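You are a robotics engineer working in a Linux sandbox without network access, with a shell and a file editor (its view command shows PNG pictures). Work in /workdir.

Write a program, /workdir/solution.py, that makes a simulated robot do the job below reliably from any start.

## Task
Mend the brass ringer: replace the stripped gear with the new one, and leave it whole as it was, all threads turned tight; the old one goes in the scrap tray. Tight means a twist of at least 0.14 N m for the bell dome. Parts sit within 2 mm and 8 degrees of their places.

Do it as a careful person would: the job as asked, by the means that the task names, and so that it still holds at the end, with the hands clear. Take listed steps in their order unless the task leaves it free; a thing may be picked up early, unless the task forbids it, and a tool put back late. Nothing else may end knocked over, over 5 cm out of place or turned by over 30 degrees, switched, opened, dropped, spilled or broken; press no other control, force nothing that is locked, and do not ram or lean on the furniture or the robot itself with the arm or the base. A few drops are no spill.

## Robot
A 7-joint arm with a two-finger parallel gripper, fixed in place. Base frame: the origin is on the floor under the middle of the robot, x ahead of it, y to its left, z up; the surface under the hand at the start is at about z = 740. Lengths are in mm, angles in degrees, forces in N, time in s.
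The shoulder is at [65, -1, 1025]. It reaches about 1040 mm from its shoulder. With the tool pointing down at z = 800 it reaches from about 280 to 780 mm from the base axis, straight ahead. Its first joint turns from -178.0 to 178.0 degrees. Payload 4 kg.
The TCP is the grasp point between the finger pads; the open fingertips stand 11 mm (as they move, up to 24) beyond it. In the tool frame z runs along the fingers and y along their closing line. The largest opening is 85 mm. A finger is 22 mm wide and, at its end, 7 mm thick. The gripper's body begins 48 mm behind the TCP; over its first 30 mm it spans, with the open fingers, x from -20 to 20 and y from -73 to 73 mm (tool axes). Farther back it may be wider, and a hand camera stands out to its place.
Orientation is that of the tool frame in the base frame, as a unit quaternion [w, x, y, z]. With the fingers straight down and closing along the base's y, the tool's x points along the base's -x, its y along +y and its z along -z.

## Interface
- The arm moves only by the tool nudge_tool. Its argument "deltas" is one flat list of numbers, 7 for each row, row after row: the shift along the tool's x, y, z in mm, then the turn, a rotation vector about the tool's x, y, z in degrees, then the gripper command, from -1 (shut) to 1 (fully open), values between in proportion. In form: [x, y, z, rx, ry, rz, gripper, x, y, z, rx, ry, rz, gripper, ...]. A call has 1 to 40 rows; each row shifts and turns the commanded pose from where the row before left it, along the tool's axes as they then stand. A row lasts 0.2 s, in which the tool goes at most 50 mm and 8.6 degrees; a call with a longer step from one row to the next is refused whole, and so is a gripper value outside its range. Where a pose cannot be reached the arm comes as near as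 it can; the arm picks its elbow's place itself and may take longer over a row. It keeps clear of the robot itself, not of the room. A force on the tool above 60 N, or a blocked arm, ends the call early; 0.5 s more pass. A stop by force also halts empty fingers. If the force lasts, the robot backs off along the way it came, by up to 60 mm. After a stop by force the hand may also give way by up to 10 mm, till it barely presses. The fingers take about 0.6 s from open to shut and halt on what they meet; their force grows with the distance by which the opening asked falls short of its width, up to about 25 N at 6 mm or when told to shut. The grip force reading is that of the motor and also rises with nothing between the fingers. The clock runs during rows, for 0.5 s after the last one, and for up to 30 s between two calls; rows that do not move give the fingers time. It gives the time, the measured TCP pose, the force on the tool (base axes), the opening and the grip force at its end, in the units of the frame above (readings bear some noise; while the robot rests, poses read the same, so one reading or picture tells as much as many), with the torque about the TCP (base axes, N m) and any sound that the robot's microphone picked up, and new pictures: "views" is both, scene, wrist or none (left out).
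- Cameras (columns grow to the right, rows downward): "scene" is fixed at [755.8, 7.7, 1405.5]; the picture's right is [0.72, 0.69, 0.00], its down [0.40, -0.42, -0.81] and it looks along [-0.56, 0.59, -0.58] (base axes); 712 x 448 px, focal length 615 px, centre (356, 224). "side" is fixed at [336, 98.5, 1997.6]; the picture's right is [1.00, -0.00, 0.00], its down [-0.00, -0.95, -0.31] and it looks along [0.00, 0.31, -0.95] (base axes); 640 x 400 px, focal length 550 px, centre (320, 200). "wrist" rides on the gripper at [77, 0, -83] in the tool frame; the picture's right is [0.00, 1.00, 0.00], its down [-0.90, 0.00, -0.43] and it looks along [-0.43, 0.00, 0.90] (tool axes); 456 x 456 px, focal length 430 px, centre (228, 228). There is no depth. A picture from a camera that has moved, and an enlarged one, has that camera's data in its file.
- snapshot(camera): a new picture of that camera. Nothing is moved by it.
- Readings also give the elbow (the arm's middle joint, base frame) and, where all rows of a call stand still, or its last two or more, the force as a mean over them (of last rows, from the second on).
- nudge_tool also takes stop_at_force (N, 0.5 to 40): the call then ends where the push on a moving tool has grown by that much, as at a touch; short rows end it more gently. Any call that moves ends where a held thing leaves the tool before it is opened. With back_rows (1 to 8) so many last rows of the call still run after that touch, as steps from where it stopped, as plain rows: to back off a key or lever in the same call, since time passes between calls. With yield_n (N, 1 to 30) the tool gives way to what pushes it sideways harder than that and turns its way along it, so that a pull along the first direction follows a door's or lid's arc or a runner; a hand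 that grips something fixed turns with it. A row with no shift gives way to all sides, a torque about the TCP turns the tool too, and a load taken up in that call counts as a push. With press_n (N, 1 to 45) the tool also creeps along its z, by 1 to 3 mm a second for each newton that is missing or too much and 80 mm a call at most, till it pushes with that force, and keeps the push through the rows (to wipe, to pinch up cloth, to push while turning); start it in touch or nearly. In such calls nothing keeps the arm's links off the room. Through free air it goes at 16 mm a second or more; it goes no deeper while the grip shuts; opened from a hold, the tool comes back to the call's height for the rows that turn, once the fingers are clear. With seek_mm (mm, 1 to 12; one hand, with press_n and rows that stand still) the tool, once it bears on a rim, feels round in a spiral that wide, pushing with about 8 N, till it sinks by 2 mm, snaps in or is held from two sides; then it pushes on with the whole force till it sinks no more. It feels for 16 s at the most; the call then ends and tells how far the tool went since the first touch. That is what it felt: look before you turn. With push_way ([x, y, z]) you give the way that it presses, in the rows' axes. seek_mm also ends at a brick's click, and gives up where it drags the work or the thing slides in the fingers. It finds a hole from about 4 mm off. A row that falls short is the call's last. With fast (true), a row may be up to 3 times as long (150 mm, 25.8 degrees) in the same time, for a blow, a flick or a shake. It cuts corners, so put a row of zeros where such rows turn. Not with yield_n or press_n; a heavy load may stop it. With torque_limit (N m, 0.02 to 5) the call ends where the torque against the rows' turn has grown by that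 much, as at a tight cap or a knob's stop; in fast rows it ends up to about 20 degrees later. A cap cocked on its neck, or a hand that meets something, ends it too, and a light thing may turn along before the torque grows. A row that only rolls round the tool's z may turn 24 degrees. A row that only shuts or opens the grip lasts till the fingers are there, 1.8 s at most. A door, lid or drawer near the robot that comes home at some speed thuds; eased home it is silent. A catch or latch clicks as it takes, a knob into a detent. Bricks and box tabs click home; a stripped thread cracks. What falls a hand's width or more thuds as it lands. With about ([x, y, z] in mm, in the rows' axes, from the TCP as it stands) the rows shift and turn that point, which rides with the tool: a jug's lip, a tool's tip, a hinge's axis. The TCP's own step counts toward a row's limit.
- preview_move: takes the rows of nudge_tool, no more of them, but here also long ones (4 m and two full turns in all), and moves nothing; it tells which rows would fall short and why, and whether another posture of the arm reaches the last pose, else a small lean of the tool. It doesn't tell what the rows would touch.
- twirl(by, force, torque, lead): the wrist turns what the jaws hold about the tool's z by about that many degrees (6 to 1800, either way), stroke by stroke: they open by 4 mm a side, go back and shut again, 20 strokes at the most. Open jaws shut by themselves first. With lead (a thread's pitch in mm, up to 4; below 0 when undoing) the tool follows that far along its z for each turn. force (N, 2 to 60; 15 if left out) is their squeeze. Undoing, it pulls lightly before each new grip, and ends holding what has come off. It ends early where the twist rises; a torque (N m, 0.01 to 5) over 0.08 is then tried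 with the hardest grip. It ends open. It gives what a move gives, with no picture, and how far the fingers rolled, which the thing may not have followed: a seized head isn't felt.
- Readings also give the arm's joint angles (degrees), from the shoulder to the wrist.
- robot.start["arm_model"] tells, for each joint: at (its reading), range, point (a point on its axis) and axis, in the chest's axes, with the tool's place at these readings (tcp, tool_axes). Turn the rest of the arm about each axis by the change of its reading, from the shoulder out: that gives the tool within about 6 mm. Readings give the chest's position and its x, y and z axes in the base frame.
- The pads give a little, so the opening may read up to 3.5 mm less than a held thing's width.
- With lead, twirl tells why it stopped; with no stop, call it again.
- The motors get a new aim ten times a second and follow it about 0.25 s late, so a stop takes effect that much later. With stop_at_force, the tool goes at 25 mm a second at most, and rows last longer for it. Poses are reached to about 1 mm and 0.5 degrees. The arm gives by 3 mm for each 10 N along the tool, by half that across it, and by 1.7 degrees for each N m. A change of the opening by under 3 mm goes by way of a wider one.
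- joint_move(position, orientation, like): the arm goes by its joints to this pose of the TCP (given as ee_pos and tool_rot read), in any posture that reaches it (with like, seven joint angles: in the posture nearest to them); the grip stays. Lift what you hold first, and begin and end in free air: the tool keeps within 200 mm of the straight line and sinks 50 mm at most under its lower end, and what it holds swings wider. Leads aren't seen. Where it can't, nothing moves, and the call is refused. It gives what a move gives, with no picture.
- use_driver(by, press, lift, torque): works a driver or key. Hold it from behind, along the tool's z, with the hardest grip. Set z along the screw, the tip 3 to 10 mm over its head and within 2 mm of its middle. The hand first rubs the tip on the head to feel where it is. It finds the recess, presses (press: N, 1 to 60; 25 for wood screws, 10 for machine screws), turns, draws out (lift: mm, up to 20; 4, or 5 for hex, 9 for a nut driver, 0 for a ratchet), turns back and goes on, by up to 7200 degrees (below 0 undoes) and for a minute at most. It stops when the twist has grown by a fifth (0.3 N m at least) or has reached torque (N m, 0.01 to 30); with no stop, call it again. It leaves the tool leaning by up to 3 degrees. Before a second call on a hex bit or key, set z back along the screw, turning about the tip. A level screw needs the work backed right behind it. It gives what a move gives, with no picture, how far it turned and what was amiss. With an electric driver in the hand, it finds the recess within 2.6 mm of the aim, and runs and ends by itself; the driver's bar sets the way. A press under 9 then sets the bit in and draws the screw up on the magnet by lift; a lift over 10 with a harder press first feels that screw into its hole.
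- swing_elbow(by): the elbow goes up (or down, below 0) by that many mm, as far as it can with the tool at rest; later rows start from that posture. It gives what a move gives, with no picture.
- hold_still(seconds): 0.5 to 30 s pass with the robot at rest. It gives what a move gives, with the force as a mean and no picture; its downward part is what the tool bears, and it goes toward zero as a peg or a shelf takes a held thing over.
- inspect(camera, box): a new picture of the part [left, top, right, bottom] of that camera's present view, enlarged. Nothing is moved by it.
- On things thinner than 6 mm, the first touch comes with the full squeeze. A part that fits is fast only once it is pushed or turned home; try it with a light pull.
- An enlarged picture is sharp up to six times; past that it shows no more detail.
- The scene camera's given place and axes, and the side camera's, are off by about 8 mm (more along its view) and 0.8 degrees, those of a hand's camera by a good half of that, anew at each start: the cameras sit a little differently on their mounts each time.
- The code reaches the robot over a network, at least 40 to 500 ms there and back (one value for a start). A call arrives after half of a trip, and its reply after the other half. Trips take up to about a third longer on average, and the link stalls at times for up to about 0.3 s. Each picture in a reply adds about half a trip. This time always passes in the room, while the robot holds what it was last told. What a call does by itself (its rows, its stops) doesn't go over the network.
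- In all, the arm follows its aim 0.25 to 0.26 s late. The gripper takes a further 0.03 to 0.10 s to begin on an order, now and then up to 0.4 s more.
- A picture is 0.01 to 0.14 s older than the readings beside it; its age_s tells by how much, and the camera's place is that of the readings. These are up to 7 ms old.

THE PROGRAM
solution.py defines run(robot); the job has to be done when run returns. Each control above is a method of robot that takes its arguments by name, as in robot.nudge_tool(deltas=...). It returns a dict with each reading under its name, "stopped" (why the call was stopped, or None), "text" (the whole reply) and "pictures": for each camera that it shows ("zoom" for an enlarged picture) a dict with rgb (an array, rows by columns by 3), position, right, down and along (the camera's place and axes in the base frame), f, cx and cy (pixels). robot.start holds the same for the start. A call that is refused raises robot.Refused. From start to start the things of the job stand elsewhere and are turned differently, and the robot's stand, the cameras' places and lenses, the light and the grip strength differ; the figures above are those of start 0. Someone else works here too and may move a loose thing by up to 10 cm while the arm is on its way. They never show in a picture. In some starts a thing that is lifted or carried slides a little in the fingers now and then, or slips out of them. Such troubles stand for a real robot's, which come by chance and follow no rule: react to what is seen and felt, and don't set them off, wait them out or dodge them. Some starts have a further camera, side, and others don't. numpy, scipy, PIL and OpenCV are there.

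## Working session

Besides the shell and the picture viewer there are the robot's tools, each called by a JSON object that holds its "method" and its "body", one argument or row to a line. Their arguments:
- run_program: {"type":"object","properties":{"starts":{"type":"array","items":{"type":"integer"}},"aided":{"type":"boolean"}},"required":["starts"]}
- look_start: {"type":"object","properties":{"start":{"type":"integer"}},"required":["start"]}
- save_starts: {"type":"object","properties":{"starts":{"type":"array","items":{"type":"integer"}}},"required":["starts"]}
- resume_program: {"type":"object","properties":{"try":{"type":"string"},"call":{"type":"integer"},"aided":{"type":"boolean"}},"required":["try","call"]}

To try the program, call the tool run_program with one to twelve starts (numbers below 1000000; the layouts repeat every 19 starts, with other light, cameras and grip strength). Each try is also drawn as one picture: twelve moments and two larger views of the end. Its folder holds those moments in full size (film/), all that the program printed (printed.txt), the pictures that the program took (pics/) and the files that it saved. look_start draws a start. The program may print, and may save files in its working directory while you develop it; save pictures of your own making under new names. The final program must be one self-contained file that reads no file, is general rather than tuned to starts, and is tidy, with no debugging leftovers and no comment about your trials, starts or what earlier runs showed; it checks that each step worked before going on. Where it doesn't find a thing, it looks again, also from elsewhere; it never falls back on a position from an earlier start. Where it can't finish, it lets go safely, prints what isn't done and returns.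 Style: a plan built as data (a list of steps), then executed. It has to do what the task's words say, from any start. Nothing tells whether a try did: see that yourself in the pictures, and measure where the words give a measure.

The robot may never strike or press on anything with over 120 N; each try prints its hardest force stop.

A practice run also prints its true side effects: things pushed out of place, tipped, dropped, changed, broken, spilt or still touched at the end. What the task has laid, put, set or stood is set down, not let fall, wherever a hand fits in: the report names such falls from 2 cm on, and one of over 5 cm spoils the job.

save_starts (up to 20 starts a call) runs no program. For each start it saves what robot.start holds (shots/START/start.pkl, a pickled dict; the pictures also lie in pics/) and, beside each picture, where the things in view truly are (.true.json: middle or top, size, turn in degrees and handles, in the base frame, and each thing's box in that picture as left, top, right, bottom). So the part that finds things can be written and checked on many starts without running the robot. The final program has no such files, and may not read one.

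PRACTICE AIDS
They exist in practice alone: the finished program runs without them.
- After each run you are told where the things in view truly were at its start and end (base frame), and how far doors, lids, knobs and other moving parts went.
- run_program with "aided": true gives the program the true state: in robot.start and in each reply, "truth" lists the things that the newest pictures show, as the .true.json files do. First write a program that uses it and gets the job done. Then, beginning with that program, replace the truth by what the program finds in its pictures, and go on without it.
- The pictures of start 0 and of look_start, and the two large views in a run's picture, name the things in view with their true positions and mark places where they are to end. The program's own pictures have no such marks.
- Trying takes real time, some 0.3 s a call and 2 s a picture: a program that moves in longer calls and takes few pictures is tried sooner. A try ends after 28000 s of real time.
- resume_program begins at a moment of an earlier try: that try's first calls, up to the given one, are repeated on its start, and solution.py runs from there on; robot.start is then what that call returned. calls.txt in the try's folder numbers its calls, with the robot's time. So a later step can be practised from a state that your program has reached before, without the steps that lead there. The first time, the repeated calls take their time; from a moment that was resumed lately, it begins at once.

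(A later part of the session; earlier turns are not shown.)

```bash
cd /workdir && sed -n 1020,1520p sol.py
```

```text
        """Where these views seem to show a thing, on the table or in the ringer's cup."""
        off_table = self.distance_to(self.known_ground())
        others = [(other, pose) for other, pose in self.places.items() if other is not thing and other is not TRAY]
        on_table = []
        for spot in blobs(thing, views, self.above(self.ringer.pos, 0.8 * thing.height), MAP_HALF - 10):
            col, row, _ = np.round(spot - self.map[0, 0]).astype(int)
            taken = any(length(spot - pose.pos) < other.radius for other, pose in others)
            if off_table[row, col] < thing.radius + 15 and self.in_reach(spot) and not taken:
                on_table.append(self.above(spot, thing.height))
        in_cup = blobs(thing, views, self.above(self.ringer.pos, CUP_FLOOR + thing.height), 50) if thing.width else []
        for spot in sorted(on_table[:10], key=partial(self.on_plate, margin=8)) + in_cup[:2]:
            pose = Pose(spot, LEVEL)
            if any(view.shows(spot) and self.has_colour(thing, pose, view) for view in views):
                yield pose

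    def has_colour(self, thing, pose, view):
        low, high = thing.tint
        ring = circle(0.6 * thing.radius, -thing.waist / 2, 24)[:, 0]
        return low < redness(view, pose.place(ring)) - self.table_redness < high

    def guesses(self, thing):
        """Where to look for a thing, and how widely: where it fell or was, then what shows from farther off."""
        slack = 7 + 0.2 * thing.radius
        last, visited, tried = self.places.get(thing, self.ringer).pos, [], []
        if thing in self.arm.lost:
            last = self.arm.lost.pop(thing)
            yield thing.resting(LEVEL, self.floor_under(last)), 25
        if thing in self.places:
            yield self.places[thing], slack if self.places[thing].tilt < 20 else 25
        else:
            yield from ((pose, slack) for pose in itertools.islice(self.spots(thing, self.survey_views), 2))
        for count in range(12):
            if count % 2 == 0:
                places = self.map[::16, ::16][self.known_ground()[::16, ::16]]
                places = [p for p in places[self.in_reach(places)] if all(length(p - v) > 150 for v in visited)]
                if not places:
                    return
                visited.append(min(places, key=lambda p: length((p - last) * FLAT)))
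            heading = self.arm.easy_heading(visited[-1], self.ringer.yaw + 180 * count)
            views = self.two_views(visited[-1] + 40 * toward(heading), heading, LOOKOUT, self.arm.look)
            self.bare |= bare_table(views, self.map)
            fresh = (pose for pose in self.spots(thing, views) if sum(length(pose.pos - p) < 12 for p in tried) < 2)
            for pose in itertools.islice(fresh, 3):
                tried.append(pose.pos)
                yield pose, slack
            if count == 0 and thing.width:
                yield thing.resting(LEVEL, self.floor_under(self.ringer.pos)), 20

    def close_views(self, thing, guess, slack):
        """Enlarged pictures of the space round a guess, each from another side that shows it well."""
        def blindness(heading):
            tool = self.aloft(middle, hand_down(heading), height)
            seen = (tool * CAMERA).local(middle)
            return self.hidden(guess.pos, tool) + max((abs(seen[:2]).max() + 1.3 * thing.radius) / seen[2] - 0.5, 0)

        middle, headings = thing.middle(guess), list(self.headings(thing.middle(guess)))
        height = max(TRAVEL, guess.pos[2] - self.table + 70) if thing.width else LOOKOUT - 50
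        while headings:
            best = min(headings, key=blindness)
            self.travel(middle, hand_down(best), height)
            yield self.arm.zoom(middle, 1.1 * thing.radius + slack + 5)
            headings = [h for h in headings if abs(wrap(h - best)) > 70]

    def measure(self, thing, guess, slack):
        """The pose of a thing from close by, or None if it is not within this distance of the guess."""
        more_views = self.close_views(thing, guess, slack)
        views, least = [next(more_views)], SEEN + (0.1 if thing is DOME else 0)
        if thing.width:
            pose = fit_lying(thing, views, guess, slack, (0, 180))
            if pose.match < 0.75:
                views.append(next(more_views))
                pose = fit_lying(thing, views, guess, slack, range(0, 181, 15))
                if thing is not DOME:       # much of a tilted part is hidden, the more so by the ringer
                    least *= 0.6 if self.on_plate(pose.pos, 15) else 0.8
            sight = unit(views[0].eye.pos - pose.pos)
            pose.pos = pose.pos + max(self.table - thing.lowest(pose), 0) / sight[2] * sight
        else:
            pose = fit(thing, views, guess, (slack, slack, 0), (5, 5, 5, 1, 1, 10))
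            pose.pos = self.above(pose.pos, thing.height)
        others = [place for other, place in self.places.items() if other is not thing]
        if pose.match < least or any(length(pose.pos - other.pos) < 4 for other in others):
            return None
        every_view = itertools.chain(views, more_views)     # glare may wash the colour out from one side
        return pose if any(self.has_colour(thing, pose, view) for view in every_view) else None

    def locate(self, thing):
        for guess, slack in self.guesses(thing):
            pose = self.measure(thing, guess, slack)
            if pose:
                self.places[thing] = pose
                return pose
        raise Stuck(f"the {thing.name} is nowhere to be seen")

    # ---- handling parts

    def unknown_ground(self):
        """The top of what may stand on ground that is not known to be clear, except before the table's near edge."""
        known, inward = self.known_ground(), self.inward()
        depth = self.distance_to(known | (inward < np.percentile(inward[known], 2)))[::12, ::12]
        return (self.map[::12, ::12] + UP * np.minimum(1.7 * depth, 265)[..., None])[depth > 10]

    def obstacles(self, part):
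        """Points of everything but a part: the solid ones, and those of unknown ground."""
        solid = [self.ringer.place(RINGER_SOLID)]
        solid += [pose.place(thing.solid) for thing, pose in self.places.items() if thing is not part]
        return np.concatenate(solid), self.unknown_ground()

    def crowding(self, part, near):
        """A function that tells how badly the open hand fits in at a pose near a point, and how it strains the arm."""
        solid, unknown = (around(points, near, 340) for points in self.obstacles(part))
        boxes = hand_boxes(part.width)

        def cost(tool):
            gaps = clearances(boxes, tool.local(solid))
            close = np.square(np.maximum(4 - gaps, 0)).sum() + 0.1 * np.maximum(12 - gaps, 0).sum()
            doubt = np.interp(clearances(boxes[4:], tool.local(unknown)), (-30, 0, 10), (15, 1, 0)).sum()
            return close + doubt + max(self.arm.strain(tool), self.arm.strain(tool.back(50)))

        return cost

    def grasps(self, part, pose):
        """Poses of the tool for taking a part, each with a cost that is least when it is square to the part's axis."""
        upright = turn(swing(UP, pose.axis)) if pose.tilt > (12 if part is DOME else 4) else LEVEL
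        best = pose.yaw if part is STRIKER else self.work_heading()
        tips, body = np.split(front_corners(hand_boxes(part.width)), [16])
        floor = part.lowest(pose)
        if length(pose.pos - self.seat(part).pos) < 4:
            ways = lattice([best, best + 180], [0], [0], [0])
        else:
            first = heading_of(pose.axis) if 20 < pose.tilt < 160 else best
            ways = lattice(first + np.arange(0, 360, 15), np.arange(-180, 180, 10), (0, -5, 5), (0, 2.5))
        for heading, pitch, aside, short in ways:
            rot = upright @ hand_down(heading, pitch)
            (rise, _, drop), lean = rot[2], length(swing(-UP, rot[:, 2]))
            if lean > 72:
                continue
            depth = part.bite - part.waist + 3 * abs(np.sin(np.radians(pitch))) - short
            tool = Pose(pose.place(-part.waist * UP) + rot @ [aside, 0, depth - fingertip(part.width)], rot)
            sunk = max(floor + 1.2 - tool.place(tips)[:, 2].min(), 0)
            slide = min(sunk / abs(rise), 10 - abs(aside)) if abs(rise) > 0.1 else 0
            back = (sunk - slide * abs(rise)) / -drop
            tool.pos = tool.place([slide * np.sign(rise), 0, -back])
            askew = abs(wrap(heading - best, 180)) / (8 if part is STRIKER and pose.tilt < 20 else 90)
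            rolling = abs(wrap(heading_of(rot[:, 0]) - self.work_heading())) / 150
            crooked = 0 if part is OLD_GEAR else abs(pitch) / 6 + max(abs(pitch) - part.tipping - 25, 0)
            weak = 0.3 * abs(aside) + short + 4 * max(2 + back - depth, 0)
            if tool.place(body)[:, 2].min() > self.table + 4:
                yield tool, askew + rolling + crooked + lean / 15 + weak

    def choose_grasp(self, part, pose):
        crowding = self.crowding(part, pose.pos)

        def trouble(tool):
            failed = sum(length(tool.pos - other.pos) < 4 and length(turn_vector(tool.rot @ other.rot.T)) < 20
                         for other in self.failed_grasps)
            blind = self.hidden(pose.pos, tool.back(LAST_LOOK))
            return crowding(tool) + 10 * failed + 3 * blind

        return cheapest(self.grasps(part, pose), trouble)

    def choose_setting(self, part, floor):
        """The tool's pose for setting the held part down over a point, as nearly upright as the hand allows."""
        arm, crowding = self.arm, self.crowding(part, floor)
        corners = front_corners(hand_boxes(part.width))
        margins = np.where(corners[:, 2] < 0, 5, 0)
        present, choices = arm.roll(arm.aim.pos, heading_of(arm.aim.rot[:, 0])), []
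        for heading, pitch in lattice(self.headings(floor), np.arange(-60, 71, 5)):
            pose = part.resting(hand_down(heading, pitch) @ self.grasp.rot, floor)
            tool = pose * self.grasp.inverse()
            drop = max(floor[2] - min(tool.place(corners)[:, 2] - margins), 0)
            crooked = np.interp(pose.tilt, (0, 20, part.tipping - 14, part.tipping, 180), (0, 5, 12, 55, 40))
            cost = abs(pitch) / 15 + drop / 4 + max(drop - 18, 0) + abs(arm.roll(floor, heading) - present) / 90
            choices.append((tool.raised(drop), cost + (0 if part is OLD_GEAR else crooked)))

        def trouble(tool):
            pose = tool * self.grasp
            if pose.tilt < 20 or part is not NEW_GEAR:
                return crowding(tool)
            rot = hand_down(heading_of(-pose.axis), min(pose.tilt, 60))       # for the grasp that will follow
            return crowding(tool) + min(crowding(Pose(part.middle(pose) - 20 * rot[:, 2], rot)), 5)

        return cheapest(choices, trouble)

    def approach(self, tool, distance):
        """Come in along the tool's axis till this far short of a pose."""
        arm, door = self.arm, self.doorstep(tool, TRAVEL)
        self.travel(door.pos, tool.rot)
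        arm.arrive(arm.route((door, 25)))
        arm.arrive(arm.route((tool.back(distance), 5)), stop_at_force=6)

    def carry(self, tool):
        """Lift the held part and take it to just over a pose of the tool, no higher than the way needs."""
        arm, part = self.arm, self.arm.held
        load = self.grasp.place(part.solid)
        (x0, y0, _), (x1, y1, front) = load.min(0), load.max(0)
        boxes = np.vstack([hand_boxes(part.width), (x0, x1, y0, y1, front)]) + (-8, 8, -8, 8, 0)
        corners = np.concatenate([load, front_corners(hand_boxes(part.width))])
        obstacles = np.concatenate(self.obstacles(part))

        def clear_height(pose):
            near = around(obstacles, pose.pos, 140 + 200 * length(pose.axis * FLAT))
            z = self.table + TRAY.height + 7 - (corners @ pose.rot[2]).min()
            while z < self.table + TRAVEL and clearances(boxes, (near - pose.pos * FLAT - UP * z) @ pose.rot).min() < 7:
                z += 3
            return z

        lifted = arm.aim.back(part.lift + 3 + 30 * length(arm.aim.axis * FLAT))
        way = [lifted] + arm.leg(lifted, tool, 22)
        heights = np.array([clear_height(pose) for pose in way])
        heights = np.minimum(np.maximum.accumulate(heights), np.maximum.accumulate(heights[::-1])[::-1])
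        stops = [(Pose(pose.pos * FLAT + UP * z, pose.rot), 30) for pose, z in zip(way, maximum_filter1d(heights, 3))]
        lift = [(lifted, 5)] if arm.aim.pos[2] < heights[0] else []
        arm.arrive(arm.route(*lift, stops[0], *stops))

    def grip(self, part):
        """Find a part and close the fingers on it."""
        arm = self.arm
        if arm.held is part:
            return
        pose = self.locate(part)
        tool = self.choose_grasp(part, pose)
        self.failed_grasps.append(tool)     # till it has worked
        arm.fingers(part.width + OPENING)
        self.approach(tool, LAST_LOOK)
        views = [arm.zoom(pose.pos, 1.3 * part.radius + 6)]
        seen = fit(part, views, pose, (2.1, 2.1, 0), (2, 2, 0.5, 0.1, 0.1, 5), spin=6)
        if seen.match < 0.7 * min(pose.match, 0.6):
            if not self.hidden(pose.pos, arm.tool):
                raise Setback(f"the {part.name} is no longer where it was")
            seen = pose
        tool.pos = tool.pos + seen.pos - pose.pos
        if arm.follow(arm.route((tool.back(20), 5), (tool, 3)), stop_at_force=4):
            if length(arm.tool.pos - tool.pos) > 2.5:
                raise Setback(f"the fingers met something on their way to the {part.name}")
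        else:
            arm.settle(tool.pos, 1.3)
        self.close_on(part, seen)
        self.failed_grasps = []

    def close_on(self, part, pose):
        arm = self.arm
        arm.fingers(part.width - part.squeeze)
        if not arm.opening + 1.8 < arm.gap < part.width + 3:
            arm.fingers(part.width + OPENING)
            raise Setback(f"the fingers did not close on the {part.name}")
        arm.held = part
        arm.lost.pop(part, None)
        self.grasp = arm.tool.inverse() * pose
        self.grasp.pos[1] = 0

    def see_held(self):
        """Measure the held part, which may have slid in the fingers, and return its pose."""
        arm, part = self.arm, self.arm.held
        guess = arm.tool * self.grasp
        views = [arm.zoom(guess.pos - UP * part.height / 3, 1.2 * part.radius + 8)]
        lean = 0.1 if part is DOME else 5
        pose = fit(part, views, guess, (2.1, 1.1, 0), (2, 1, 0.5, 0.1, lean, 5), spin=6, frame=arm.tool.rot)
        if pose.match < SEEN + 0.15:
            leans = lattice([0], [0] if part is DOME else np.arange(-24, 25, 12), [0])
            slid = fit(part, views, guess, (5, 1.1, 9), (3, 1, 3, 0.1, lean, 5), leans, 6, arm.tool.rot)
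            pose = slid if slid.match > pose.match + 0.1 else pose
        if pose.match > 0.3:
            self.grasp = arm.tool.inverse() * pose
        return arm.tool * self.grasp

    def tool_for(self, top, heading):
        """The tool's pose that holds the part upright with its top at a point."""
        rot = hand_down(heading)
        axis = rot @ self.grasp.axis
        if length(swing(axis, UP)) > 2.5:
            rot = turn(swing(axis, UP)) @ rot
        return Pose(top - rot @ self.grasp.pos, rot)

    def release(self):
        arm, part = self.arm, self.arm.held
        self.places[part], arm.held = arm.tool * self.grasp, None
        arm.fingers(part.width + OPENING)
        self.rise()

    def put_down(self, floor):
        """Carry the held part to a point, lower it till it is felt to stand, and let go."""
        arm, part = self.arm, self.arm.held
        tool = self.choose_setting(part, floor)
        self.carry(tool)
        arm.follow(arm.route((tool.raised(7), 5), (tool.raised(-6), 1.5)), stop_at_force=3)
        if arm.tool.pos[2] - tool.pos[2] > 8:
            self.bare[length((self.map - floor) * FLAT) < part.radius + 20] = 0
            raise Setback(f"something is in the way of the {part.name}")
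        self.release()
        self.places[part].pos[2] += floor[2] - part.lowest(self.places[part])

    # ---- the steps

    def check_supplies(self):
        self.locate(TRAY)
        self.locate(NEW_GEAR)

    def dome_on_thread(self):
        return Pose(self.above(self.ringer.pos, DOME_TOP + self.undone), LEVEL)

    def straddle_dome(self, roll):
        """Bring the open fingers round the dome on the ringer."""
        arm = self.arm
        pos = self.dome_on_thread().pos + UP * (fingertip(DOME.width) - DOME.bite)
        tool = Pose(pos, hand_down(arm.azimuth(pos) + roll))
        arm.fingers(DOME.width + OPENING + 4)
        if length(arm.tool.pos - pos) > 8:
            self.approach(tool, 0)
        arm.arrive(arm.route((tool, 5)))
        arm.settle(pos, 1.0)

    def unscrew_dome(self):
        """Turn the dome back stroke by stroke, till a light pull brings it away."""
        arm = self.arm
        if self.dome_is_off:
            return
        for _ in range(10):
            self.straddle_dome(-ROLL_RANGE)
            self.close_on(DOME, self.dome_on_thread())
            arm.nudge([[0, 0, -THREAD_PITCH / 36, 0, 0, -10]] * 30, torque_limit=0.8, yield_n=3)
            self.undone = min(self.undone + THREAD_PITCH * 300 / 360, THREAD_DEPTH)
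            low = arm.tool.pos[2]
            arm.nudge([[0, 0, -0.7, 0, 0, 0]] * 8, stop_at_force=6)
            if arm.tool.pos[2] - low > 4:
                self.dome_is_off = True
                return
            arm.held = None
        raise Stuck("the dome does not come off")

    def set_aside(self, part):
        self.grip(part)
        self.put_down(self.free_spot(part))

    def in_tray(self, pose):
        return np.all(abs(self.places[TRAY].local(pose.pos))[:2] < (45, 35))

    def scrap(self, part):
        self.locate(TRAY)
        if len(self.failed_grasps) > 1 and self.in_tray(self.locate(part)):
            print(f"The {part.name} has slipped into the tray where the fingers do not fit, and stays there.")
            return
        self.grip(part)
        self.put_down(self.above(self.places[TRAY].pos, TRAY_FLOOR))
        self.locate(TRAY)
        if not self.in_tray(self.locate(part)):
            raise Setback(f"the {part.name} is not in the tray")

    def inspect_pin(self):
        """Measure the post and the bare pin from close to where the parts will be put on."""
        cup = self.ringer * Pose(UP * CUP_Z, LEVEL)
        self.arm.fingers(85)
        self.approach(Pose(self.above(self.seat(NEW_GEAR).pos, 118), hand_down(self.work_heading())), 0)
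        views = [self.arm.zoom(cup.pos + 4 * UP, 32)]
        shifts = lattice(*[np.arange(-1.5, 1.6, 0.25)] * 2, [-0.6, 0, 0.6])
        cup, = likeliest(cup_edges, views, cup, shifts, LEVEL[None], 0.25)
        cup = refine(cup_edges, views, cup, (1, 1, 0.5, 0.01, 0.01, 0.5), (0.5, 0.4, 0.3, 0.3))
        if cup.match < 0.35:
            raise Setback("the bare pin is not to be seen")
        self.ringer = cup * Pose(-UP * CUP_Z, LEVEL)
        self.table = self.ringer.pos[2]

    def held_squarely(self, part):
        """Whether the part sits in the fingers so that they can put it on the ringer."""
        askew = wrap(heading_of(self.grasp.rot[:, 0]), 180) if part is STRIKER else 0
        bite = fingertip(part.width) - self.grasp.pos[2]
        return (length(swing(-UP, self.grasp.axis)) < 7 and abs(askew) < 25 and abs(self.grasp.pos[0]) < 6
                and part.waist - 1 < bite < part.bite + 2.5)

    def grip_squarely(self, part):
        """Take a part, setting it down and taking it anew till it is the right way up in the fingers."""
        for reach in (520, 520, 0, 520, 560, 0):        # far out, the hand can lean more
            self.grip(part)
            if self.held_squarely(part):
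                return
            self.put_down(self.free_spot(part, 60, reach))
        raise Setback(f"the {part.name} is not the right way up")

    def askew(self, part, pose):
        """How far a part is turned from the way it sits on the ringer."""
        return wrap(pose.yaw - self.ringer.yaw, 180) if part is STRIKER else 0.0

    def line_up(self, part, top):
        """Bring the held part, by sight, upright and with its top at a point."""
        arm = self.arm
        for _ in range(3):
            pose = self.see_held()
            if not self.held_squarely(part):
                raise Setback(f"the {part.name} has shifted in the fingers")
            if length((top - pose.pos) * FLAT) < 0.6 and pose.tilt < 3 and abs(self.askew(part, pose)) < 2:
                break
            tool = self.tool_for(top, heading_of(arm.tool.rot[:, 0]) - self.askew(part, pose))
            arm.go(tool.pos, tool.rot, 6)

    def put_on(self, part):
        """Lower a part onto its pin or post, giving way sideways, and try round about if it lands on the tip."""
        arm, seat, heading = self.arm, self.seat(part), self.work_heading()
        self.grip_squarely(part)
        hover = seat.pos + UP * (part.lift + 4)
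        self.carry(self.tool_for(hover, heading))
        for miss in [np.zeros(3)] * 2 + [1.2 * toward(heading + h) for h in (0.0, 180, 90, 270)]:
            self.line_up(part, hover + miss)
            seated = Pose(seat.pos + miss - arm.tool.rot @ self.grasp.pos, arm.aim.rot)
            way = arm.route((seated.raised(part.lift + 4), 5), (seated.raised(-3), 0.7))
            arm.follow(way, stop_at_force=7, yield_n=1.5)
            proud = (arm.tool * self.grasp).pos[2] - seat.pos[2]
            if proud < min(0.6 * part.lift, 3.5):
                return self.release()
            arm.go(arm.tool.pos + UP * (part.lift + 4 - proud), step=2)
        raise Setback(f"the {part.name} does not go on")

    def fit_part(self, part):
        self.put_on(part)
        pose = self.locate(part)
        error = pose.pos - self.seat(part).pos
        if length(error * FLAT) > 2 or not -5 < error[2] < 2.5 or pose.tilt > 7 or abs(self.askew(part, pose)) > 5:
            raise Setback(f"the {part.name} does not sit in its place")

    def holds_twist(self):
        """Whether the dome stands a twist of TIGHT without turning on."""
        arm = self.arm
        arm.fingers(DOME.width - DOME.squeeze)
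        for _ in range(30):
            arm.nudge([[0, 0, 0, 0, 0, 0.4]] + [[0] * 6] * 2)
            if arm.reply["ft_torque"][2] > TIGHT:
                break
        twist = arm.reply["ft_torque"][2]
        arm.fingers(DOME.width + OPENING + 4)
        return twist > TIGHT

    def tighten_dome(self):
        arm = self.arm
        if self.dome_is_off:
            self.fit_part(DOME)
            self.dome_is_off, self.undone = False, THREAD_DEPTH
        for _ in range(8):
            self.straddle_dome(60)
            stopped = arm.note(self.robot.twirl(by=560, force=15, lead=THREAD_PITCH, torque=TIGHT + 0.02))
            self.undone = max(self.undone - abs(arm.reply["fingers rolled"]) / 360 * THREAD_PITCH, 0)
            if stopped:
                self.straddle_dome(0)
                if self.holds_twist():
                    break
        else:
            raise Stuck("the dome does not come tight")
        self.places[DOME] = self.dome_on_thread()
        if self.undone > THREAD_DEPTH / 2 or self.locate(DOME).pos[2] > self.ringer.pos[2] + DOME_TOP + 2:
            self.unscrew_dome()
            raise Setback("the dome has bound before it was down")

    def withdraw(self):
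        """Set down what may still be in the fingers, and take the open hand out of the way."""
        if self.arm.held:
            self.put_down(self.free_spot(self.arm.held))
        self.rise(LOOKOUT)
        self.arm.fingers(85)


PLAN = [
    ("survey the ringer", Job.survey),
    ("find the scrap tray and the new gear", Job.check_supplies),
    ("unscrew the dome", Job.unscrew_dome),
    ("set the dome aside", Job.set_aside, DOME),
    ("set the striker aside", Job.set_aside, STRIKER),
    ("put the stripped gear in the scrap tray", Job.scrap, OLD_GEAR),
    ("inspect the bare pin", Job.inspect_pin),
    ("fit the new gear", Job.fit_part, NEW_GEAR),
    ("fit the striker", Job.fit_part, STRIKER),
    ("put the dome on and screw it tight", Job.tighten_dome),
    ("take the hand away", Job.withdraw),
]


def carry_out(job, words, action, *things):
    """Do one step, trying again after setbacks. Returns whether it is done."""
    for _ in range(TRIES):
        try:
            action(job, *things)
            return True
        except (Setback, job.robot.Refused) as trouble:
            print(f"{words}: {trouble}")
        except Stuck as trouble:
            print(f"{words}: {trouble}")
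            break
    return False


def run(robot):
    job = Job(robot)
    for done, step in enumerate(PLAN):
        if not carry_out(job, *step):
            carry_out(job, "let go", Job.withdraw)
            print("Not done: " + "; ".join(words for words, *_ in PLAN[done:]))
            return
    print("The ringer is mended.")
```

```bash
cd /workdir && cat dev_tail.py; cat lg.sh st.sh sm.sh sh2.py ed.py
```

```text
# ---- development logging (not part of the final program)
import time as _time, pickle as _pickle, traceback as _tb
np.set_printoptions(suppress=True, linewidth=200, precision=2)
_LOG = open('log.txt', 'w')
def log(*a): _print(*a, file=_LOG, flush=True)
class _Robot:
    def __init__(s, robot): s._r = robot; s.start = robot.start; s.Refused = robot.Refused; s.n = 0; s.truth = {}
    def __getattr__(s, name):
        f = getattr(s._r, name)
        def call(**kw):
            s.n += 1; r = f(**kw)
            for t in r.get('truth') or []: s.truth[t['name']] = t
            o = {k: v for k, v in kw.items() if k != 'deltas'}
            if name in ('snapshot', 'inspect'):
                log(f'  #{s.n}', name, [(t['name'], t.get('centre'), t.get('tilt'), t.get('yaw')) for t in r.get('truth') or [] if 'gear' in t['name'] or 'bell' in t['name']])
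            else:
                log(f'  #{s.n}', r['time'], name[:5], len(kw.get('deltas', [])) // 7, o or '', r['ee_pos'], 'F', r['contact_force'], 'Tz', r['ft_torque'][2], 'gap', r['finger_gap'], 'j7', r['joint angles'][6], 'j3', r['joint angles'][2], r.get('fingers rolled', ''), (r['stopped'] or '')[:90])
            return r
        return call
def _show(v):
    if isinstance(v, Pose): return f'<{v.pos} tilt {v.tilt:.1f} to {heading_of(v.axis):.0f} x {heading_of(v.rot[:,0]):.1f} m {v.match:.2f}>'
    if isinstance(v, Thing): return v.name
    if isinstance(v, (np.ndarray, float, bool, np.bool_, tuple)): return str(v)[:90]
    return '' if v is not None else 'None'
def _wrap(owner, name, n=2):
    f = owner[name] if isinstance(owner, dict) else getattr(owner, name)
    def g(*a, **k):
        t = _time.process_time(); r = f(*a, **k)
        log(name, *[_show(v) for v in a[:n]], '->', _show(r), f'{_time.process_time()-t:.1f}s' * (isinstance(owner, dict))); return r
    owner.__setitem__(name, g) if isinstance(owner, dict) else setattr(owner, name, g)
for _n, _k in (('fit', 3), ('calibrate', 0), ('fit_lying', 1)): _wrap(globals(), _n, _k)
for _n in ('measure', 'choose_grasp', 'choose_setting', 'free_spot', 'see_held', 'held_squarely', 'holds_twist'): _wrap(Job, _n)
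_follow = Arm.follow
def _f(self, poses, **o):
    a = self.aim; t = self.tool; r = _follow(self, poses, **o)
    if not r and 'yield_n' not in o: log('     ERR', round(float(length(poses[-1].pos - a.pos)), 1), self.tool.pos - poses[-1].pos, t.pos - a.pos, turn_vector(self.tool.rot @ poses[-1].rot.T))
    return r
Arm.follow = _f
_carry_out = carry_out
def carry_out(job, words, *a):
    log('=====', words, job.robot.n)
    try: return _carry_out(job, words, *a)
    except Exception: print(_tb.format_exc()[-900:]); return False
    finally:
        log('ringer', _show(job.ringer), 'table', job.table, 'offset', job.arm.offset, 'mount', list(job.arm.mount.round(3)))
        state = {k: v for k, v in vars(job).items() if k not in ('robot', 'arm', 'places', 'survey_views', 'map', 'ringer', 'grasp', 'failed_grasps')}
        _pickle.dump(dict(state=state, mount=job.arm.mount, offset=job.arm.offset, ringer=job.ringer and (job.ringer.pos, job.ringer.rot)), open('state.pkl', 'wb'))
_print = print
def print(*a): _print(*a); log('PRINT', *a)
_run = run
def run(robot): _run(_Robot(robot))
_has_colour = Job.has_colour
def _hc(self, thing, pose, view):
    r = _has_colour(self, thing, pose, view)
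    if pose.match: log('   colour', thing.name, round(redness(view, pose.place(circle(0.6 * thing.radius, -thing.waist / 2, 24)[:, 0])) - self.table_redness, 2), r)
    return r
Job.has_colour = _hc
#!/bin/bash
# lg.sh RUN [from-pattern] [to-pattern]   (G=name keeps that thing's truth)
f=$(ls -d runs/$1 runs/$1_* 2>/dev/null | head -1)/log.txt
awk -v a="${2:-=====}" -v b="${3:-NEVER}" '$0~a{p=1} p&&$0~b{exit} p' $f | grep -v " ERR " | sed -E -e "s/(inspect|snapshot) .*\('${G:-NONE}', (\[[^]]*\], [^)]*)\).*/\1 TRUE \2/" -e "s/\[\('.*//" -e 's/ mount \[.*//' -e 's/stopped in row/STOP/' -e 's/: the force on the tool changed.*//' -e "s/'stop_at_force'/sf/" -e 's/ m 0.00>/>/g' -e 's/ Tz [-0-9.]*//' | cut -c1-${W:-170}
#!/bin/bash
# st.sh RUNGLOB: worst margins over runs
python3 - "$@" <<'PY'
import sys,glob,re,collections
col=collections.defaultdict(list); mt=collections.defaultdict(list)
for g in sys.argv[1:]:
  for d in sorted(glob.glob(f'/workdir/runs/{g}_*')):
    s=d.split('start')[1]; L=open(d+'/log.txt').read()
    for n,v in re.findall(r'colour ([a-z ]+) (-?[0-9.]+) ',L): col[n].append((float(v),s))
    for n,v in re.findall(r'measure  ([a-z ]+) -> <.* m ([0-9.]+)>',L): mt[n].append((float(v),s))
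    mt['ringer'].append((float(re.findall(r'ringer <.* m ([-0-9.]+)>',L)[-1]) if re.findall(r'ringer <.* m ([-0-9.]+)>',L) else 9,s))
for n,v in col.items(): v.sort(); print('colour',n,v[:3],v[-2:])
for n,v in mt.items(): v.sort(); print('match',n,v[:4])
PY
#!/bin/bash
# sm.sh RUN: one line of matches per start
for d in runs/$1_*; do echo -n "${d#runs/}: "; grep -E "^fit_lying|PRINT|holds" $d/log.txt | sed -E 's/fit_lying (new|stripped|striker|dome)[^<]*<[^]]*\] tilt ([0-9]+)\.[0-9] to .* m ([-0-9.]+)>.*/\1 t\2 \3/; s/holds_twist +-> //; s/PRINT //' | tr '\n' ';' | cut -c1-${W:-900}; echo; done
"""sh2.py RUN out.png [size] [indices]: contact sheet of the zoom pictures"""
import sys,glob,cv2,numpy as np
fs=sorted(glob.glob(f'runs/{sys.argv[1]}/pics/*zoom.png'),key=lambda f:int(f.split('/')[-1].split('_')[0]))
size=int(sys.argv[3]) if len(sys.argv)>3 else 400
idx=[int(a) for a in sys.argv[4:]] or range(len(fs))
ims=[]
for i in idx:
    im=cv2.resize(cv2.imread(fs[i]),(size,size),interpolation=cv2.INTER_AREA); cv2.putText(im,str(i),(5,20),0,0.7,(0,0,255),2); ims.append(im)
k=min(1600//size,len(ims))
while len(ims)%k: ims.append(ims[0]*0)
cv2.imwrite(sys.argv[2],np.vstack([np.hstack(ims[i:i+k]) for i in range(0,len(ims),k)]))
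s=open('/workdir/sol.py').read()
def rep(old,new):
    global s
    assert s.count(old)==1,(s.count(old),old)
    s=s.replace(old,new)
def between(a,b,new):
    global s
    assert s.count(a)==1,(s.count(a),a)
    i=s.index(a); j=s.index(b,i)
    s=s[:i]+new+s[j:]
def save(): open('/workdir/sol.py','w').write(s)
```

```bash
cd /workdir && G="stripped gear" W=190 ./lg.sh 054_start3009 "===== put the stripped" | head -150; ./st.sh 054; ls runs/054_start3009/pics/*.png | tail -50 | tr '\n' ' '
```

```text
===== put the stripped gear in the scrap tray 75
  #76 218.5 nudge 12  [617.0, -24.8, 945.7] F [0.6, 0.1, 0.0] gap 50.5 j7 -37.3 j3 10.2  
  #77 inspect []
fit scrap tray  <[618.04 -22.8  766.45] tilt 0.4 to 78 x 10.6 m 0.97> -> <[618.29 -25.05 765.79] tilt 0.3 to -158 x 10.6 m 0.97> 0.3s
   colour scrap tray 0.26 True
measure  scrap tray -> <[618.29 -25.05 766.45] tilt 0.3 to -158 x 10.6 m 0.97> 
  #78 221.2 nudge 5  [538.1, 123.2, 887.0] F [-0.1, 0.2, 0.4] gap 50.5 j7 -53.9 j3 9.3  
  #79 inspect []
fit stripped gear  <[540.43 122.8  816.45] tilt 0.0 to 0 x 0.0> -> <[540.89 122.02 817.58] tilt 0.1 to -121 x 7.7 m 0.85> 0.3s
fit stripped gear  <[540.43 122.8  804.45] tilt 180.0 to -90 x 0.0> -> <[540.82 122.13 810.36] tilt 179.7 to 96 x 7.7 m 0.45> 0.3s
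fit_lying stripped gear -> <[540.89 122.02 817.58] tilt 0.1 to -121 x 7.7 m 0.85> 0.5s
   colour stripped gear 0.28 True
measure  stripped gear -> <[540.89 122.02 817.58] tilt 0.1 to -121 x 7.7 m 0.85> 
choose_grasp  stripped gear -> <[540.89 122.03 836.44] tilt 180.0 to 0 x -44.9> 
  #80 224.2 nudge 2  [538.6, 123.3, 886.5] F [-0.3, 0.1, -0.5] gap 28.6 j7 -53.9 j3 9.3  
  #81 225.3 nudge 1  [539.4, 121.7, 883.4] F [-0.1, -0.5, -0.3] gap 28.6 j7 -53.7 j3 9.3  
  #82 226.4 nudge 1  [539.4, 121.9, 883.8] F [-0.8, 0.6, 0.2] gap 28.6 j7 -53.7 j3 9.3  
  #83 228.1 nudge 4 {sf: 6} [540.5, 121.1, 863.8] F [0.4, 0.8, -0.2] gap 28.6 j7 -53.3 j3 9.1  
  #84 inspect []
fit stripped gear  <[540.89 122.02 817.58] tilt 0.1 to -121 x 7.7 m 0.85> -> <[540.93 121.89 817.52] tilt 0.1 to -122 x 7.8 m 0.80> 0.4s
  #85 231.6 nudge 9 {sf: 4} [540.8, 121.7, 836.7] F [-0.3, -0.1, -0.5] gap 28.6 j7 -52.9 j3 8.8  
  #86 233.1 nudge 2  [540.7, 121.6, 836.9] F [0.4, 0.2, -0.5] gap 16.5 j7 -52.9 j3 8.8  
choose_setting  stripped gear -> <[618.31 -25.08 773.42] tilt 180.0 to 25 x -59.9> 
  #87 237.9 nudge 16  [602.4, 16.7, 808.0] F [0.2, -0.7, 0.4] gap 13.2 j7 -49.7 j3 11.2  STOP 15: the held thing left the tool; the commanded pose is now the measured on
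PRINT put the stripped gear in the scrap tray: the stripped gear has left the fingers
  #88 241.4 nudge 13  [617.0, -23.4, 950.7] F [1.0, -0.2, 0.2] gap 13.2 j7 -37.0 j3 10.3  
  #89 inspect []
fit scrap tray  <[618.29 -25.05 766.45] tilt 0.3 to -158 x 10.6 m 0.97> -> <[618.28 -24.87 765.62] tilt 0.6 to -146 x 10.6 m 0.97> 0.3s
   colour scrap tray 0.27 True
measure  scrap tray -> <[618.28 -24.87 766.45] tilt 0.6 to -146 x 10.6 m 0.97> 
  #90 243.4 nudge 2  [601.1, 16.3, 883.2] F [0.4, 0.6, 1.0] gap 13.2 j7 -40.6 j3 9.8  
  #91 inspect []
fit stripped gear  <[603.08  17.46 750.45] tilt 0.0 to 0 x 0.0> -> <[580.85  -1.02 750.74] tilt 1.9 to -122 x -3.2 m 0.04> 0.3s
fit stripped gear  <[603.08  17.46 738.45] tilt 180.0 to -90 x 0.0> -> <[583.34  -1.1  738.8 ] tilt 176.8 to -44 x -13.3 m 0.06> 0.3s
fit_lying stripped gear -> <[580.85  -1.02 750.74] tilt 1.9 to -122 x -3.2 m 0.04> 0.6s
  #92 247.7 nudge 10  [601.8, 18.9, 883.8] F [0.5, 0.3, 0.1] gap 13.2 j7 -105.3 j3 29.1  
  #93 inspect []
fit stripped gear  <[603.08  17.46 750.45] tilt 0.0 to 0 x 0.0> -> <[580.85  -1.02 750.74] tilt 1.9 to -122 x -3.2 m 0.04> 0.2s
fit stripped gear  <[603.08  17.46 738.45] tilt 180.0 to -90 x 0.0> -> <[583.34  -1.1  738.8 ] tilt 176.8 to -44 x -13.3 m 0.06> 0.2s
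fit stripped gear  <[603.08  17.46 750.45] tilt 0.0 to 0 x 0.0> -> <[580.54  -5.08 750.67] tilt 0.3 to -100 x 11.2 m 0.04> 0.3s
fit stripped gear  <[603.08  17.46 738.45] tilt 180.0 to -90 x 0.0> -> <[578.19  -2.37 738.28] tilt 179.1 to -157 x -1.4 m 0.03> 0.2s
fit_lying stripped gear -> <[578.83   2.48 743.13] tilt 77.1 to 101 x 10.4 m 0.19> 45.0s
measure  stripped gear -> None 
  #94 281.0 nudge 10  [539.3, 123.2, 887.0] F [0.3, 0.3, 0.2] gap 13.2 j7 -53.3 j3 10.1  
  #95 inspect []
fit stripped gear  <[540.89 122.03 817.57] tilt 0.0 to 0 x 0.0> -> <[541.64 121.23 817.77] tilt 0.8 to -97 x 11.2 m 0.09> 0.3s
fit stripped gear  <[540.89 122.03 805.57] tilt 180.0 to -90 x 0.0> -> <[532.59 130.25 805.44] tilt 179.1 to -34 x 7.5 m 0.15> 0.3s
fit_lying stripped gear -> <[532.59 130.25 805.44] tilt 179.1 to -34 x 7.5 m 0.15> 0.6s
  #96 285.1 nudge 10  [540.0, 123.1, 888.2] F [0.1, -0.5, 0.3] gap 13.2 j7 -117.0 j3 29.8  
  #97 inspect []
fit stripped gear  <[540.89 122.03 817.57] tilt 0.0 to 0 x 0.0> -> <[541.64 121.23 817.77] tilt 0.8 to -97 x 11.2 m 0.09> 0.2s
fit stripped gear  <[540.89 122.03 805.57] tilt 180.0 to -90 x 0.0> -> <[532.59 130.25 805.44] tilt 179.1 to -34 x 7.5 m 0.15> 0.2s
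fit stripped gear  <[540.89 122.03 817.57] tilt 0.0 to 0 x 0.0> -> <[540.34 121.63 816.87] tilt 2.2 to 91 x -6.4 m 0.11> 0.2s
fit stripped gear  <[540.89 122.03 805.57] tilt 180.0 to -90 x 0.0> -> <[540.01 121.03 805.68] tilt 178.2 to -50 x -3.8 m 0.09> 0.2s
fit_lying stripped gear -> <[521.39 121.1  806.46] tilt 70.6 to 160 x 5.0 m 0.13> 16.6s
measure  stripped gear -> None 
  #98 306.8 nudge 16  [664.5, 22.0, 997.0] F [-0.5, 0.4, -1.2] gap 13.2 j7 -41.5 j3 14.3  
  #99 snapshot []
  #100 308.9 nudge 3  [609.8, -34.3, 999.5] F [0.5, 0.2, -0.3] gap 13.2 j7 -35.2 j3 14.6  
  #101 snapshot []
  #102 312.8 nudge 6  [527.6, 132.7, 888.3] F [0.0, 0.4, 0.7] gap 13.2 j7 -53.7 j3 12.6  
  #103 inspect []
fit stripped gear  <[529.45 133.74 816.45] tilt 0.0 to 0 x 0.0> -> <[540.26 122.49 815.46] tilt 3.2 to 146 x -14.2 m 0.10> 0.3s
fit stripped gear  <[529.45 133.74 804.45] tilt 180.0 to -90 x 0.0> -> <[531.78 131.07 803.82] tilt 178.3 to -37 x 0.8 m 0.14> 0.2s
fit_lying stripped gear -> <[531.78 131.07 803.82] tilt 178.3 to -37 x 0.8 m 0.14> 0.5s
  #104 316.7 nudge 10  [528.7, 133.7, 886.7] F [-0.5, -0.2, 0.8] gap 13.2 j7 -116.9 j3 31.9  
  #105 inspect []
fit stripped gear  <[529.45 133.74 816.45] tilt 0.0 to 0 x 0.0> -> <[540.26 122.49 815.46] tilt 3.2 to 146 x -14.2 m 0.10> 0.1s
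fit stripped gear  <[529.45 133.74 804.45] tilt 180.0 to -90 x 0.0> -> <[531.78 131.07 803.82] tilt 178.3 to -37 x 0.8 m 0.14> 0.2s
fit stripped gear  <[529.45 133.74 816.45] tilt 0.0 to 0 x 0.0> -> <[535.32 121.61 816.59] tilt 1.3 to -90 x -4.5 m 0.11> 0.2s
fit stripped gear  <[529.45 133.74 804.45] tilt 180.0 to -90 x 0.0> -> <[539.41 121.44 804.48] tilt 177.9 to -146 x 9.0 m 0.09> 0.2s
fit_lying stripped gear -> <[526.98 115.8  804.8 ] tilt 83.4 to -20 x 36.8 m 0.15> 30.9s
measure  stripped gear -> None 
  #106 355.7 nudge 38  [553.3, 20.6, 998.2] F [-0.1, -0.2, -0.5] gap 13.2 j7 124.4 j3 -21.5  
  #107 snapshot []
  #108 357.7 nudge 3  [608.1, 76.1, 997.9] F [0.2, 0.0, -0.5] gap 13.2 j7 118.9 j3 -20.7  
  #109 snapshot []
  #110 365.4 nudge 23  [521.0, -25.9, 998.6] F [0.6, -0.1, 0.4] gap 13.2 j7 -34.1 j3 19.4  
  #111 snapshot []
  #112 367.4 nudge 3  [463.3, -81.6, 998.9] F [0.0, -1.0, -0.1] gap 13.2 j7 -26.4 j3 21.0  
  #113 snapshot []
  #114 374.7 nudge 23  [408.1, -27.4, 998.4] F [0.7, 0.0, 0.3] gap 13.2 j7 137.9 j3 -9.2  
  #115 snapshot []
  #116 376.7 nudge 3  [464.1, 31.4, 997.1] F [-0.2, 0.9, -0.7] gap 13.2 j7 127.7 j3 -8.9  
  #117 snapshot []
  #118 384.0 nudge 23  [571.6, -6.4, 883.0] F [-1.2, -0.1, -0.1] gap 13.2 j7 -26.4 j3 31.0  
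  #119 inspect []
fit stripped gear  <[571.32  -5.51 750.45] tilt 0.0 to 0 x 0.0> -> <[574.21  -2.04 750.05] tilt 3.4 to 140 x 12.2 m 0.06> 0.3s
fit stripped gear  <[571.32  -5.51 738.45] tilt 180.0 to -90 x 0.0> -> <[578.78  -2.56 738.68] tilt 178.6 to -34 x 12.7 m 0.03> 0.2s
fit_lying stripped gear -> <[574.21  -2.04 750.05] tilt 3.4 to 140 x 12.2 m 0.06> 0.5s
  #120 387.9 nudge 10  [571.0, -5.8, 883.3] F [0.8, -0.1, 0.6] gap 13.2 j7 -90.0 j3 50.1  
  #121 390.2 swing 0 {'by': 200} [571.1, -5.9, 883.7] F [-0.5, 0.3, 0.7] gap 13.2 j7 -109.2 j3 17.2  
  #122 inspect []
fit stripped gear  <[571.32  -5.51 750.45] tilt 0.0 to 0 x 0.0> -> <[574.21  -2.04 750.05] tilt 3.4 to 140 x 12.2 m 0.06> 0.2s
fit stripped gear  <[571.32  -5.51 738.45] tilt 180.0 to -90 x 0.0> -> <[578.78  -2.56 738.68] tilt 178.6 to -34 x 12.7 m 0.03> 0.1s
fit stripped gear  <[571.32  -5.51 750.45] tilt 0.0 to 0 x 0.0> -> <[577.69   2.27 750.2 ] tilt 1.6 to 160 x 13.0 m 0.04> 0.2s
fit stripped gear  <[571.32  -5.51 738.45] tilt 180.0 to -90 x 0.0> -> <[575.21  -3.85 738.55] tilt 178.5 to 118 x -0.0 m 0.03> 0.2s
fit_lying stripped gear -> <[579.19   1.7  747.25] tilt 75.2 to 101 x 5.4 m 0.15> 17.3s
measure  stripped gear -> None 
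  #123 412.5 nudge 16  [584.9, 150.2, 998.9] F [0.3, 0.7, 0.4] gap 13.2 j7 -60.2 j3 1.0  
  #124 snapshot []
  #125 414.5 nudge 3  [530.3, 92.0, 998.6] F [-0.3, -0.6, -0.1] gap 13.2 j7 -56.1 j3 -0.7  
  #126 snapshot []
  #127 421.8 nudge 23  [471.5, 148.6, 998.8] F [0.0, -0.3, -0.1] gap 13.2 j7 99.0 j3 -42.3  
  #128 424.4 swing 0 {'by': 200} [471.6, 148.6, 998.8] F [0.1, 0.2, -0.7] gap 13.2 j7 114.4 j3 -3.4  
  #129 snapshot []
  #130 426.4 nudge 3  [529.9, 206.8, 999.4] F [0.1, 0.7, 0.3] gap 13.2 j7 110.8 j3 -1.9  
  #131 snapshot []
  #132 434.1 nudge 23  [664.8, -138.5, 997.9] F [-0.3, -0.6, 0.0] gap 13.2 j7 -18.8 j3 38.0  
  #133 snapshot []
  #134 436.2 nudge 3  [608.0, -196.3, 998.8] F [-0.1, 0.2, 0.0] gap 13.2 j7 -10.0 j3 38.5  
  #135 snapshot []
  #136 440.1 nudge 5  [658.8, -48.9, 885.2] F [0.1, 0.2, 0.7] gap 13.2 j7 -22.4 j3 37.1  
  #137 441.8 swing 0 {'by': 200} [659.0, -48.9, 885.7] F [-0.1, 0.2, -0.4] gap 13.2 j7 -29.9 j3 20.9  
  #138 inspect []
fit stripped gear  <[659.07 -48.26 750.45] tilt 0.0 to 0 x 0.0> -> <[659.36 -41.64 749.64] tilt 1.4 to 16 x -10.3 m 0.04> 0.3s
fit stripped gear  <[659.07 -48.26 738.45] tilt 180.0 to -90 x 0.0> -> <[661.11 -40.66 738.25] tilt 179.9 to 83 x -11.9 m 0.04> 0.3s
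fit_lying stripped gear -> <[659.36 -41.64 749.64] tilt 1.4 to 16 x -10.3 m 0.04> 0.5s
  #139 445.9 nudge 10  [656.3, -49.8, 881.6] F [0.4, 1.2, -0.5] gap 13.2 j7 -96.6 j3 37.4  
  #140 447.6 swing 0 {'by': 200} [656.6, -49.7, 882.5] F [0.1, 0.6, -0.4] gap 13.2 j7 -104.9 j3 20.0  
  #141 inspect []
fit stripped gear  <[659.07 -48.26 750.45] tilt 0.0 to 0 x 0.0> -> <[659.36 -41.64 749.64] tilt 1.4 to 16 x -10.3 m 0.04> 0.2s
fit stripped gear  <[659.07 -48.26 738.45] tilt 180.0 to -90 x 0.0> -> <[661.11 -40.66 738.25] tilt 179.9 to 83 x -11.9 m 0.04> 0.2s
fit stripped gear  <[659.07 -48.26 750.45] tilt 0.0 to 0 x 0.0> -> <[657.47 -40.39 750.38] tilt 1.8 to -126 x -12.9 m 0.04> 0.2s
fit stripped gear  <[659.07 -48.26 738.45] tilt 180.0 to -90 x 0.0> -> <[661.67 -40.59 738.19] tilt 178.6 to -135 x -12.9 m 0.04> 0.2s
fit_lying stripped gear -> <[665.97 -38.01 747.14] tilt 74.9 to 11 x -17.4 m 0.11> 18.0s
measure  stripped gear -> None 
  #142 469.2 nudge 10  [592.8, -61.2, 883.8] F [0.0, -1.3, 0.7] gap 13.2 j7 -38.3 j3 0.2  
  #143 inspect []
fit stripped gear  <[592.7  -60.64 750.45] tilt 0.0 to 0 x 0.0> -> <[589.63 -53.23 750.84] tilt 0.7 to -41 x -3.0 m 0.03> 0.3s
fit stripped gear  <[592.7  -60.64 738.45] tilt 180.0 to -90 x 0.0> -> <[587.74 -52.96 738.86] tilt 179.5 to 77 x 3.6 m 0.04> 0.2s
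fit_lying stripped gear -> <[589.63 -53.23 750.84] tilt 0.7 to -41 x -3.0 m 0.03> 0.5s
  #144 473.1 nudge 10  [592.6, -60.9, 883.7] F [-0.2, 0.9, 1.3] gap 13.2 j7 -101.7 j3 20.1  
  #145 inspect []
fit stripped gear  <[592.7  -60.64 750.45] tilt 0.0 to 0 x 0.0> -> <[589.63 -53.23 750.84] tilt 0.7 to -41 x -3.0 m 0.03> 0.2s
fit stripped gear  <[592.7  -60.64 738.45] tilt 180.0 to -90 x 0.0> -> <[587.74 -52.96 738.86] tilt 179.5 to 77 x 3.6 m 0.04> 0.2s
fit stripped gear  <[592.7  -60.64 750.45] tilt 0.0 to 0 x 0.0> -> <[586.79 -52.35 750.6 ] tilt 0.9 to 40 x -4.3 m 0.04> 0.2s
fit stripped gear  <[592.7  -60.64 738.45] tilt 180.0 to -90 x 0.0> -> <[586.83 -54.93 739.38] tilt 179.3 to 149 x -7.2 m 0.04> 0.2s
fit_lying stripped gear -> <[587.97 -62.99 748.43] tilt 91.2 to -82 x 8.1 m 0.15> 17.8s
measure  stripped gear -> None 
  #146 500.0 nudge 38  [553.3, -139.6, 998.8] F [0.3, -0.8, 0.2] gap 13.2 j7 135.2 j3 -37.5  
  #147 502.0 swing 0 {'by': 200} [553.1, -139.4, 998.4] F [0.0, 0.5, 0.1] gap 13.2 j7 146.3 j3 -11.6  
  #148 snapshot []
  #149 504.1 nudge 3  [608.2, -81.1, 998.8] F [-0.4, -0.1, 0.3] gap 13.2 j7 139.0 j3 -12.0  
  #150 snapshot []
  #151 511.4 nudge 23  [733.8, -124.4, 884.4] F [-0.4, -0.1, 0.3] gap 13.2 j7 -27.4 j3 24.5  
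  #152 inspect []
fit stripped gear  <[ 806.45 -136.01  750.45] tilt 0.0 to 0 x 0.0> -> <[ 813.85 -141.69  750.81] tilt 1.8 to -74 x 5.2 m 0.08> 0.3s
fit stripped gear  <[ 806.45 -136.01  738.45] tilt 180.0 to -90 x 0.0> -> <[ 811.07 -136.7   738.17] tilt 178.9 to -64 x 15.1 m 0.05> 0.3s
fit_lying stripped gear -> <[ 813.85 -141.69  750.81] tilt 1.8 to -74 x 5.2 m 0.08> 0.5s
colour scrap tray [(0.2, '3002'), (0.2, '3002'), (0.2, '3011')] [(0.43, '3005'), (0.43, '3005')]
colour new gear [(-0.16, '3003'), (-0.16, '3004'), (-0.16, '3004')] [(-0.13, '3000'), (-0.13, '3007')]
colour striker [(-0.22, '3006'), (-0.22, '3007'), (-0.21, '3002')] [(-0.18, '3000'), (-0.18, '3009')]
colour stripped gear [(0.16, '3002'), (0.18, '3003'), (0.18, '3011')] [(0.3, '3005'), (0.31, '3005')]
colour dome [(0.49, '3011'), (0.49, '3011'), (0.5, '3011')] [(0.59, '3005'), (0.6, '3005')]
match scrap tray [(0.8, '3002'), (0.8, '3008'), (0.83, '3002'), (0.86, '3010')]
match new gear [(0.95, '3003'), (0.95, '3007'), (0.96, '3004'), (0.96, '3005')]
match striker [(0.85, '3006'), (0.86, '3002'), (0.86, '3004'), (0.86, '3006')]
match stripped gear [(0.8, '3010'), (0.81, '3002'), (0.82, '3000'), (0.82, '3001')]
match dome [(0.76, '3003'), (0.87, '3003'), (0.9, '3004'), (0.9, '3008')]
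match ringer [(0.0, '3000'), (0.0, '3001'), (0.0, '3002'), (0.0, '3003')]
runs/054_start3009/pics/015_wrist.png runs/054_start3009/pics/017_wrist.png runs/054_start3009/pics/020_wrist.png runs/054_start3009/pics/023_wrist.png runs/054_start3009/pics/026_zoom.png runs/054_start3009/pics/028_zoom.png runs/054_start3009/pics/084_zoom.png runs/054_start3009/pics/089_zoom.png runs/054_start3009/pics/100_zoom.png runs/054_start3009/pics/102_zoom.png runs/054_start3009/pics/108_zoom.png runs/054_start3009/pics/114_zoom.png runs/054_start3009/pics/116_zoom.png runs/054_start3009/pics/118_zoom.png runs/054_start3009/pics/121_zoom.png runs/054_start3009/pics/123_zoom.png runs/054_start3009/pics/126_wrist.png runs/054_start3009/pics/128_wrist.png runs/054_start3009/pics/130_zoom.png runs/054_start3009/pics/132_zoom.png runs/054_start3009/pics/135_wrist.png runs/054_start3009/pics/137_wrist.png runs/054_start3009/pics/139_wrist.png runs/054_start3009/pics/141_wrist.png runs/054_start3009/pics/144_wrist.png runs/054_start3009/pics/146_wrist.png runs/054_start3009/pics/148_zoom.png runs/054_start3009/pics/151_zoom.png runs/054_start3009/pics/154_wrist.png runs/054_start3009/pics/156_wrist.png runs/054_start3009/pics/159_wrist.png runs/054_start3009/pics/161_wrist.png runs/054_start3009/pics/163_wrist.png runs/054_start3009/pics/166_wrist.png runs/054_start3009/pics/169_zoom.png runs/054_start3009/pics/172_zoom.png runs/054_start3009/pics/175_zoom.png runs/054_start3009/pics/177_zoom.png runs/054_start3009/pics/181_wrist.png runs/054_start3009/pics/183_wrist.png runs/054_start3009/pics/185_zoom.png runs/054_start3009/pics/187_zoom.png runs/054_start3009/pics/190_wrist.png runs/054_start3009/pics/192_wrist.png runs/054_start3009/pics/194_wrist.png runs/054_start3009/pics/196_wrist.png runs/054_start3009/pics/198_wrist.png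 runs/054_start3009/pics/200_wrist.png runs/054_start3009/pics/202_wrist.png runs/054_start3009/pics/205_wrist.png 
```

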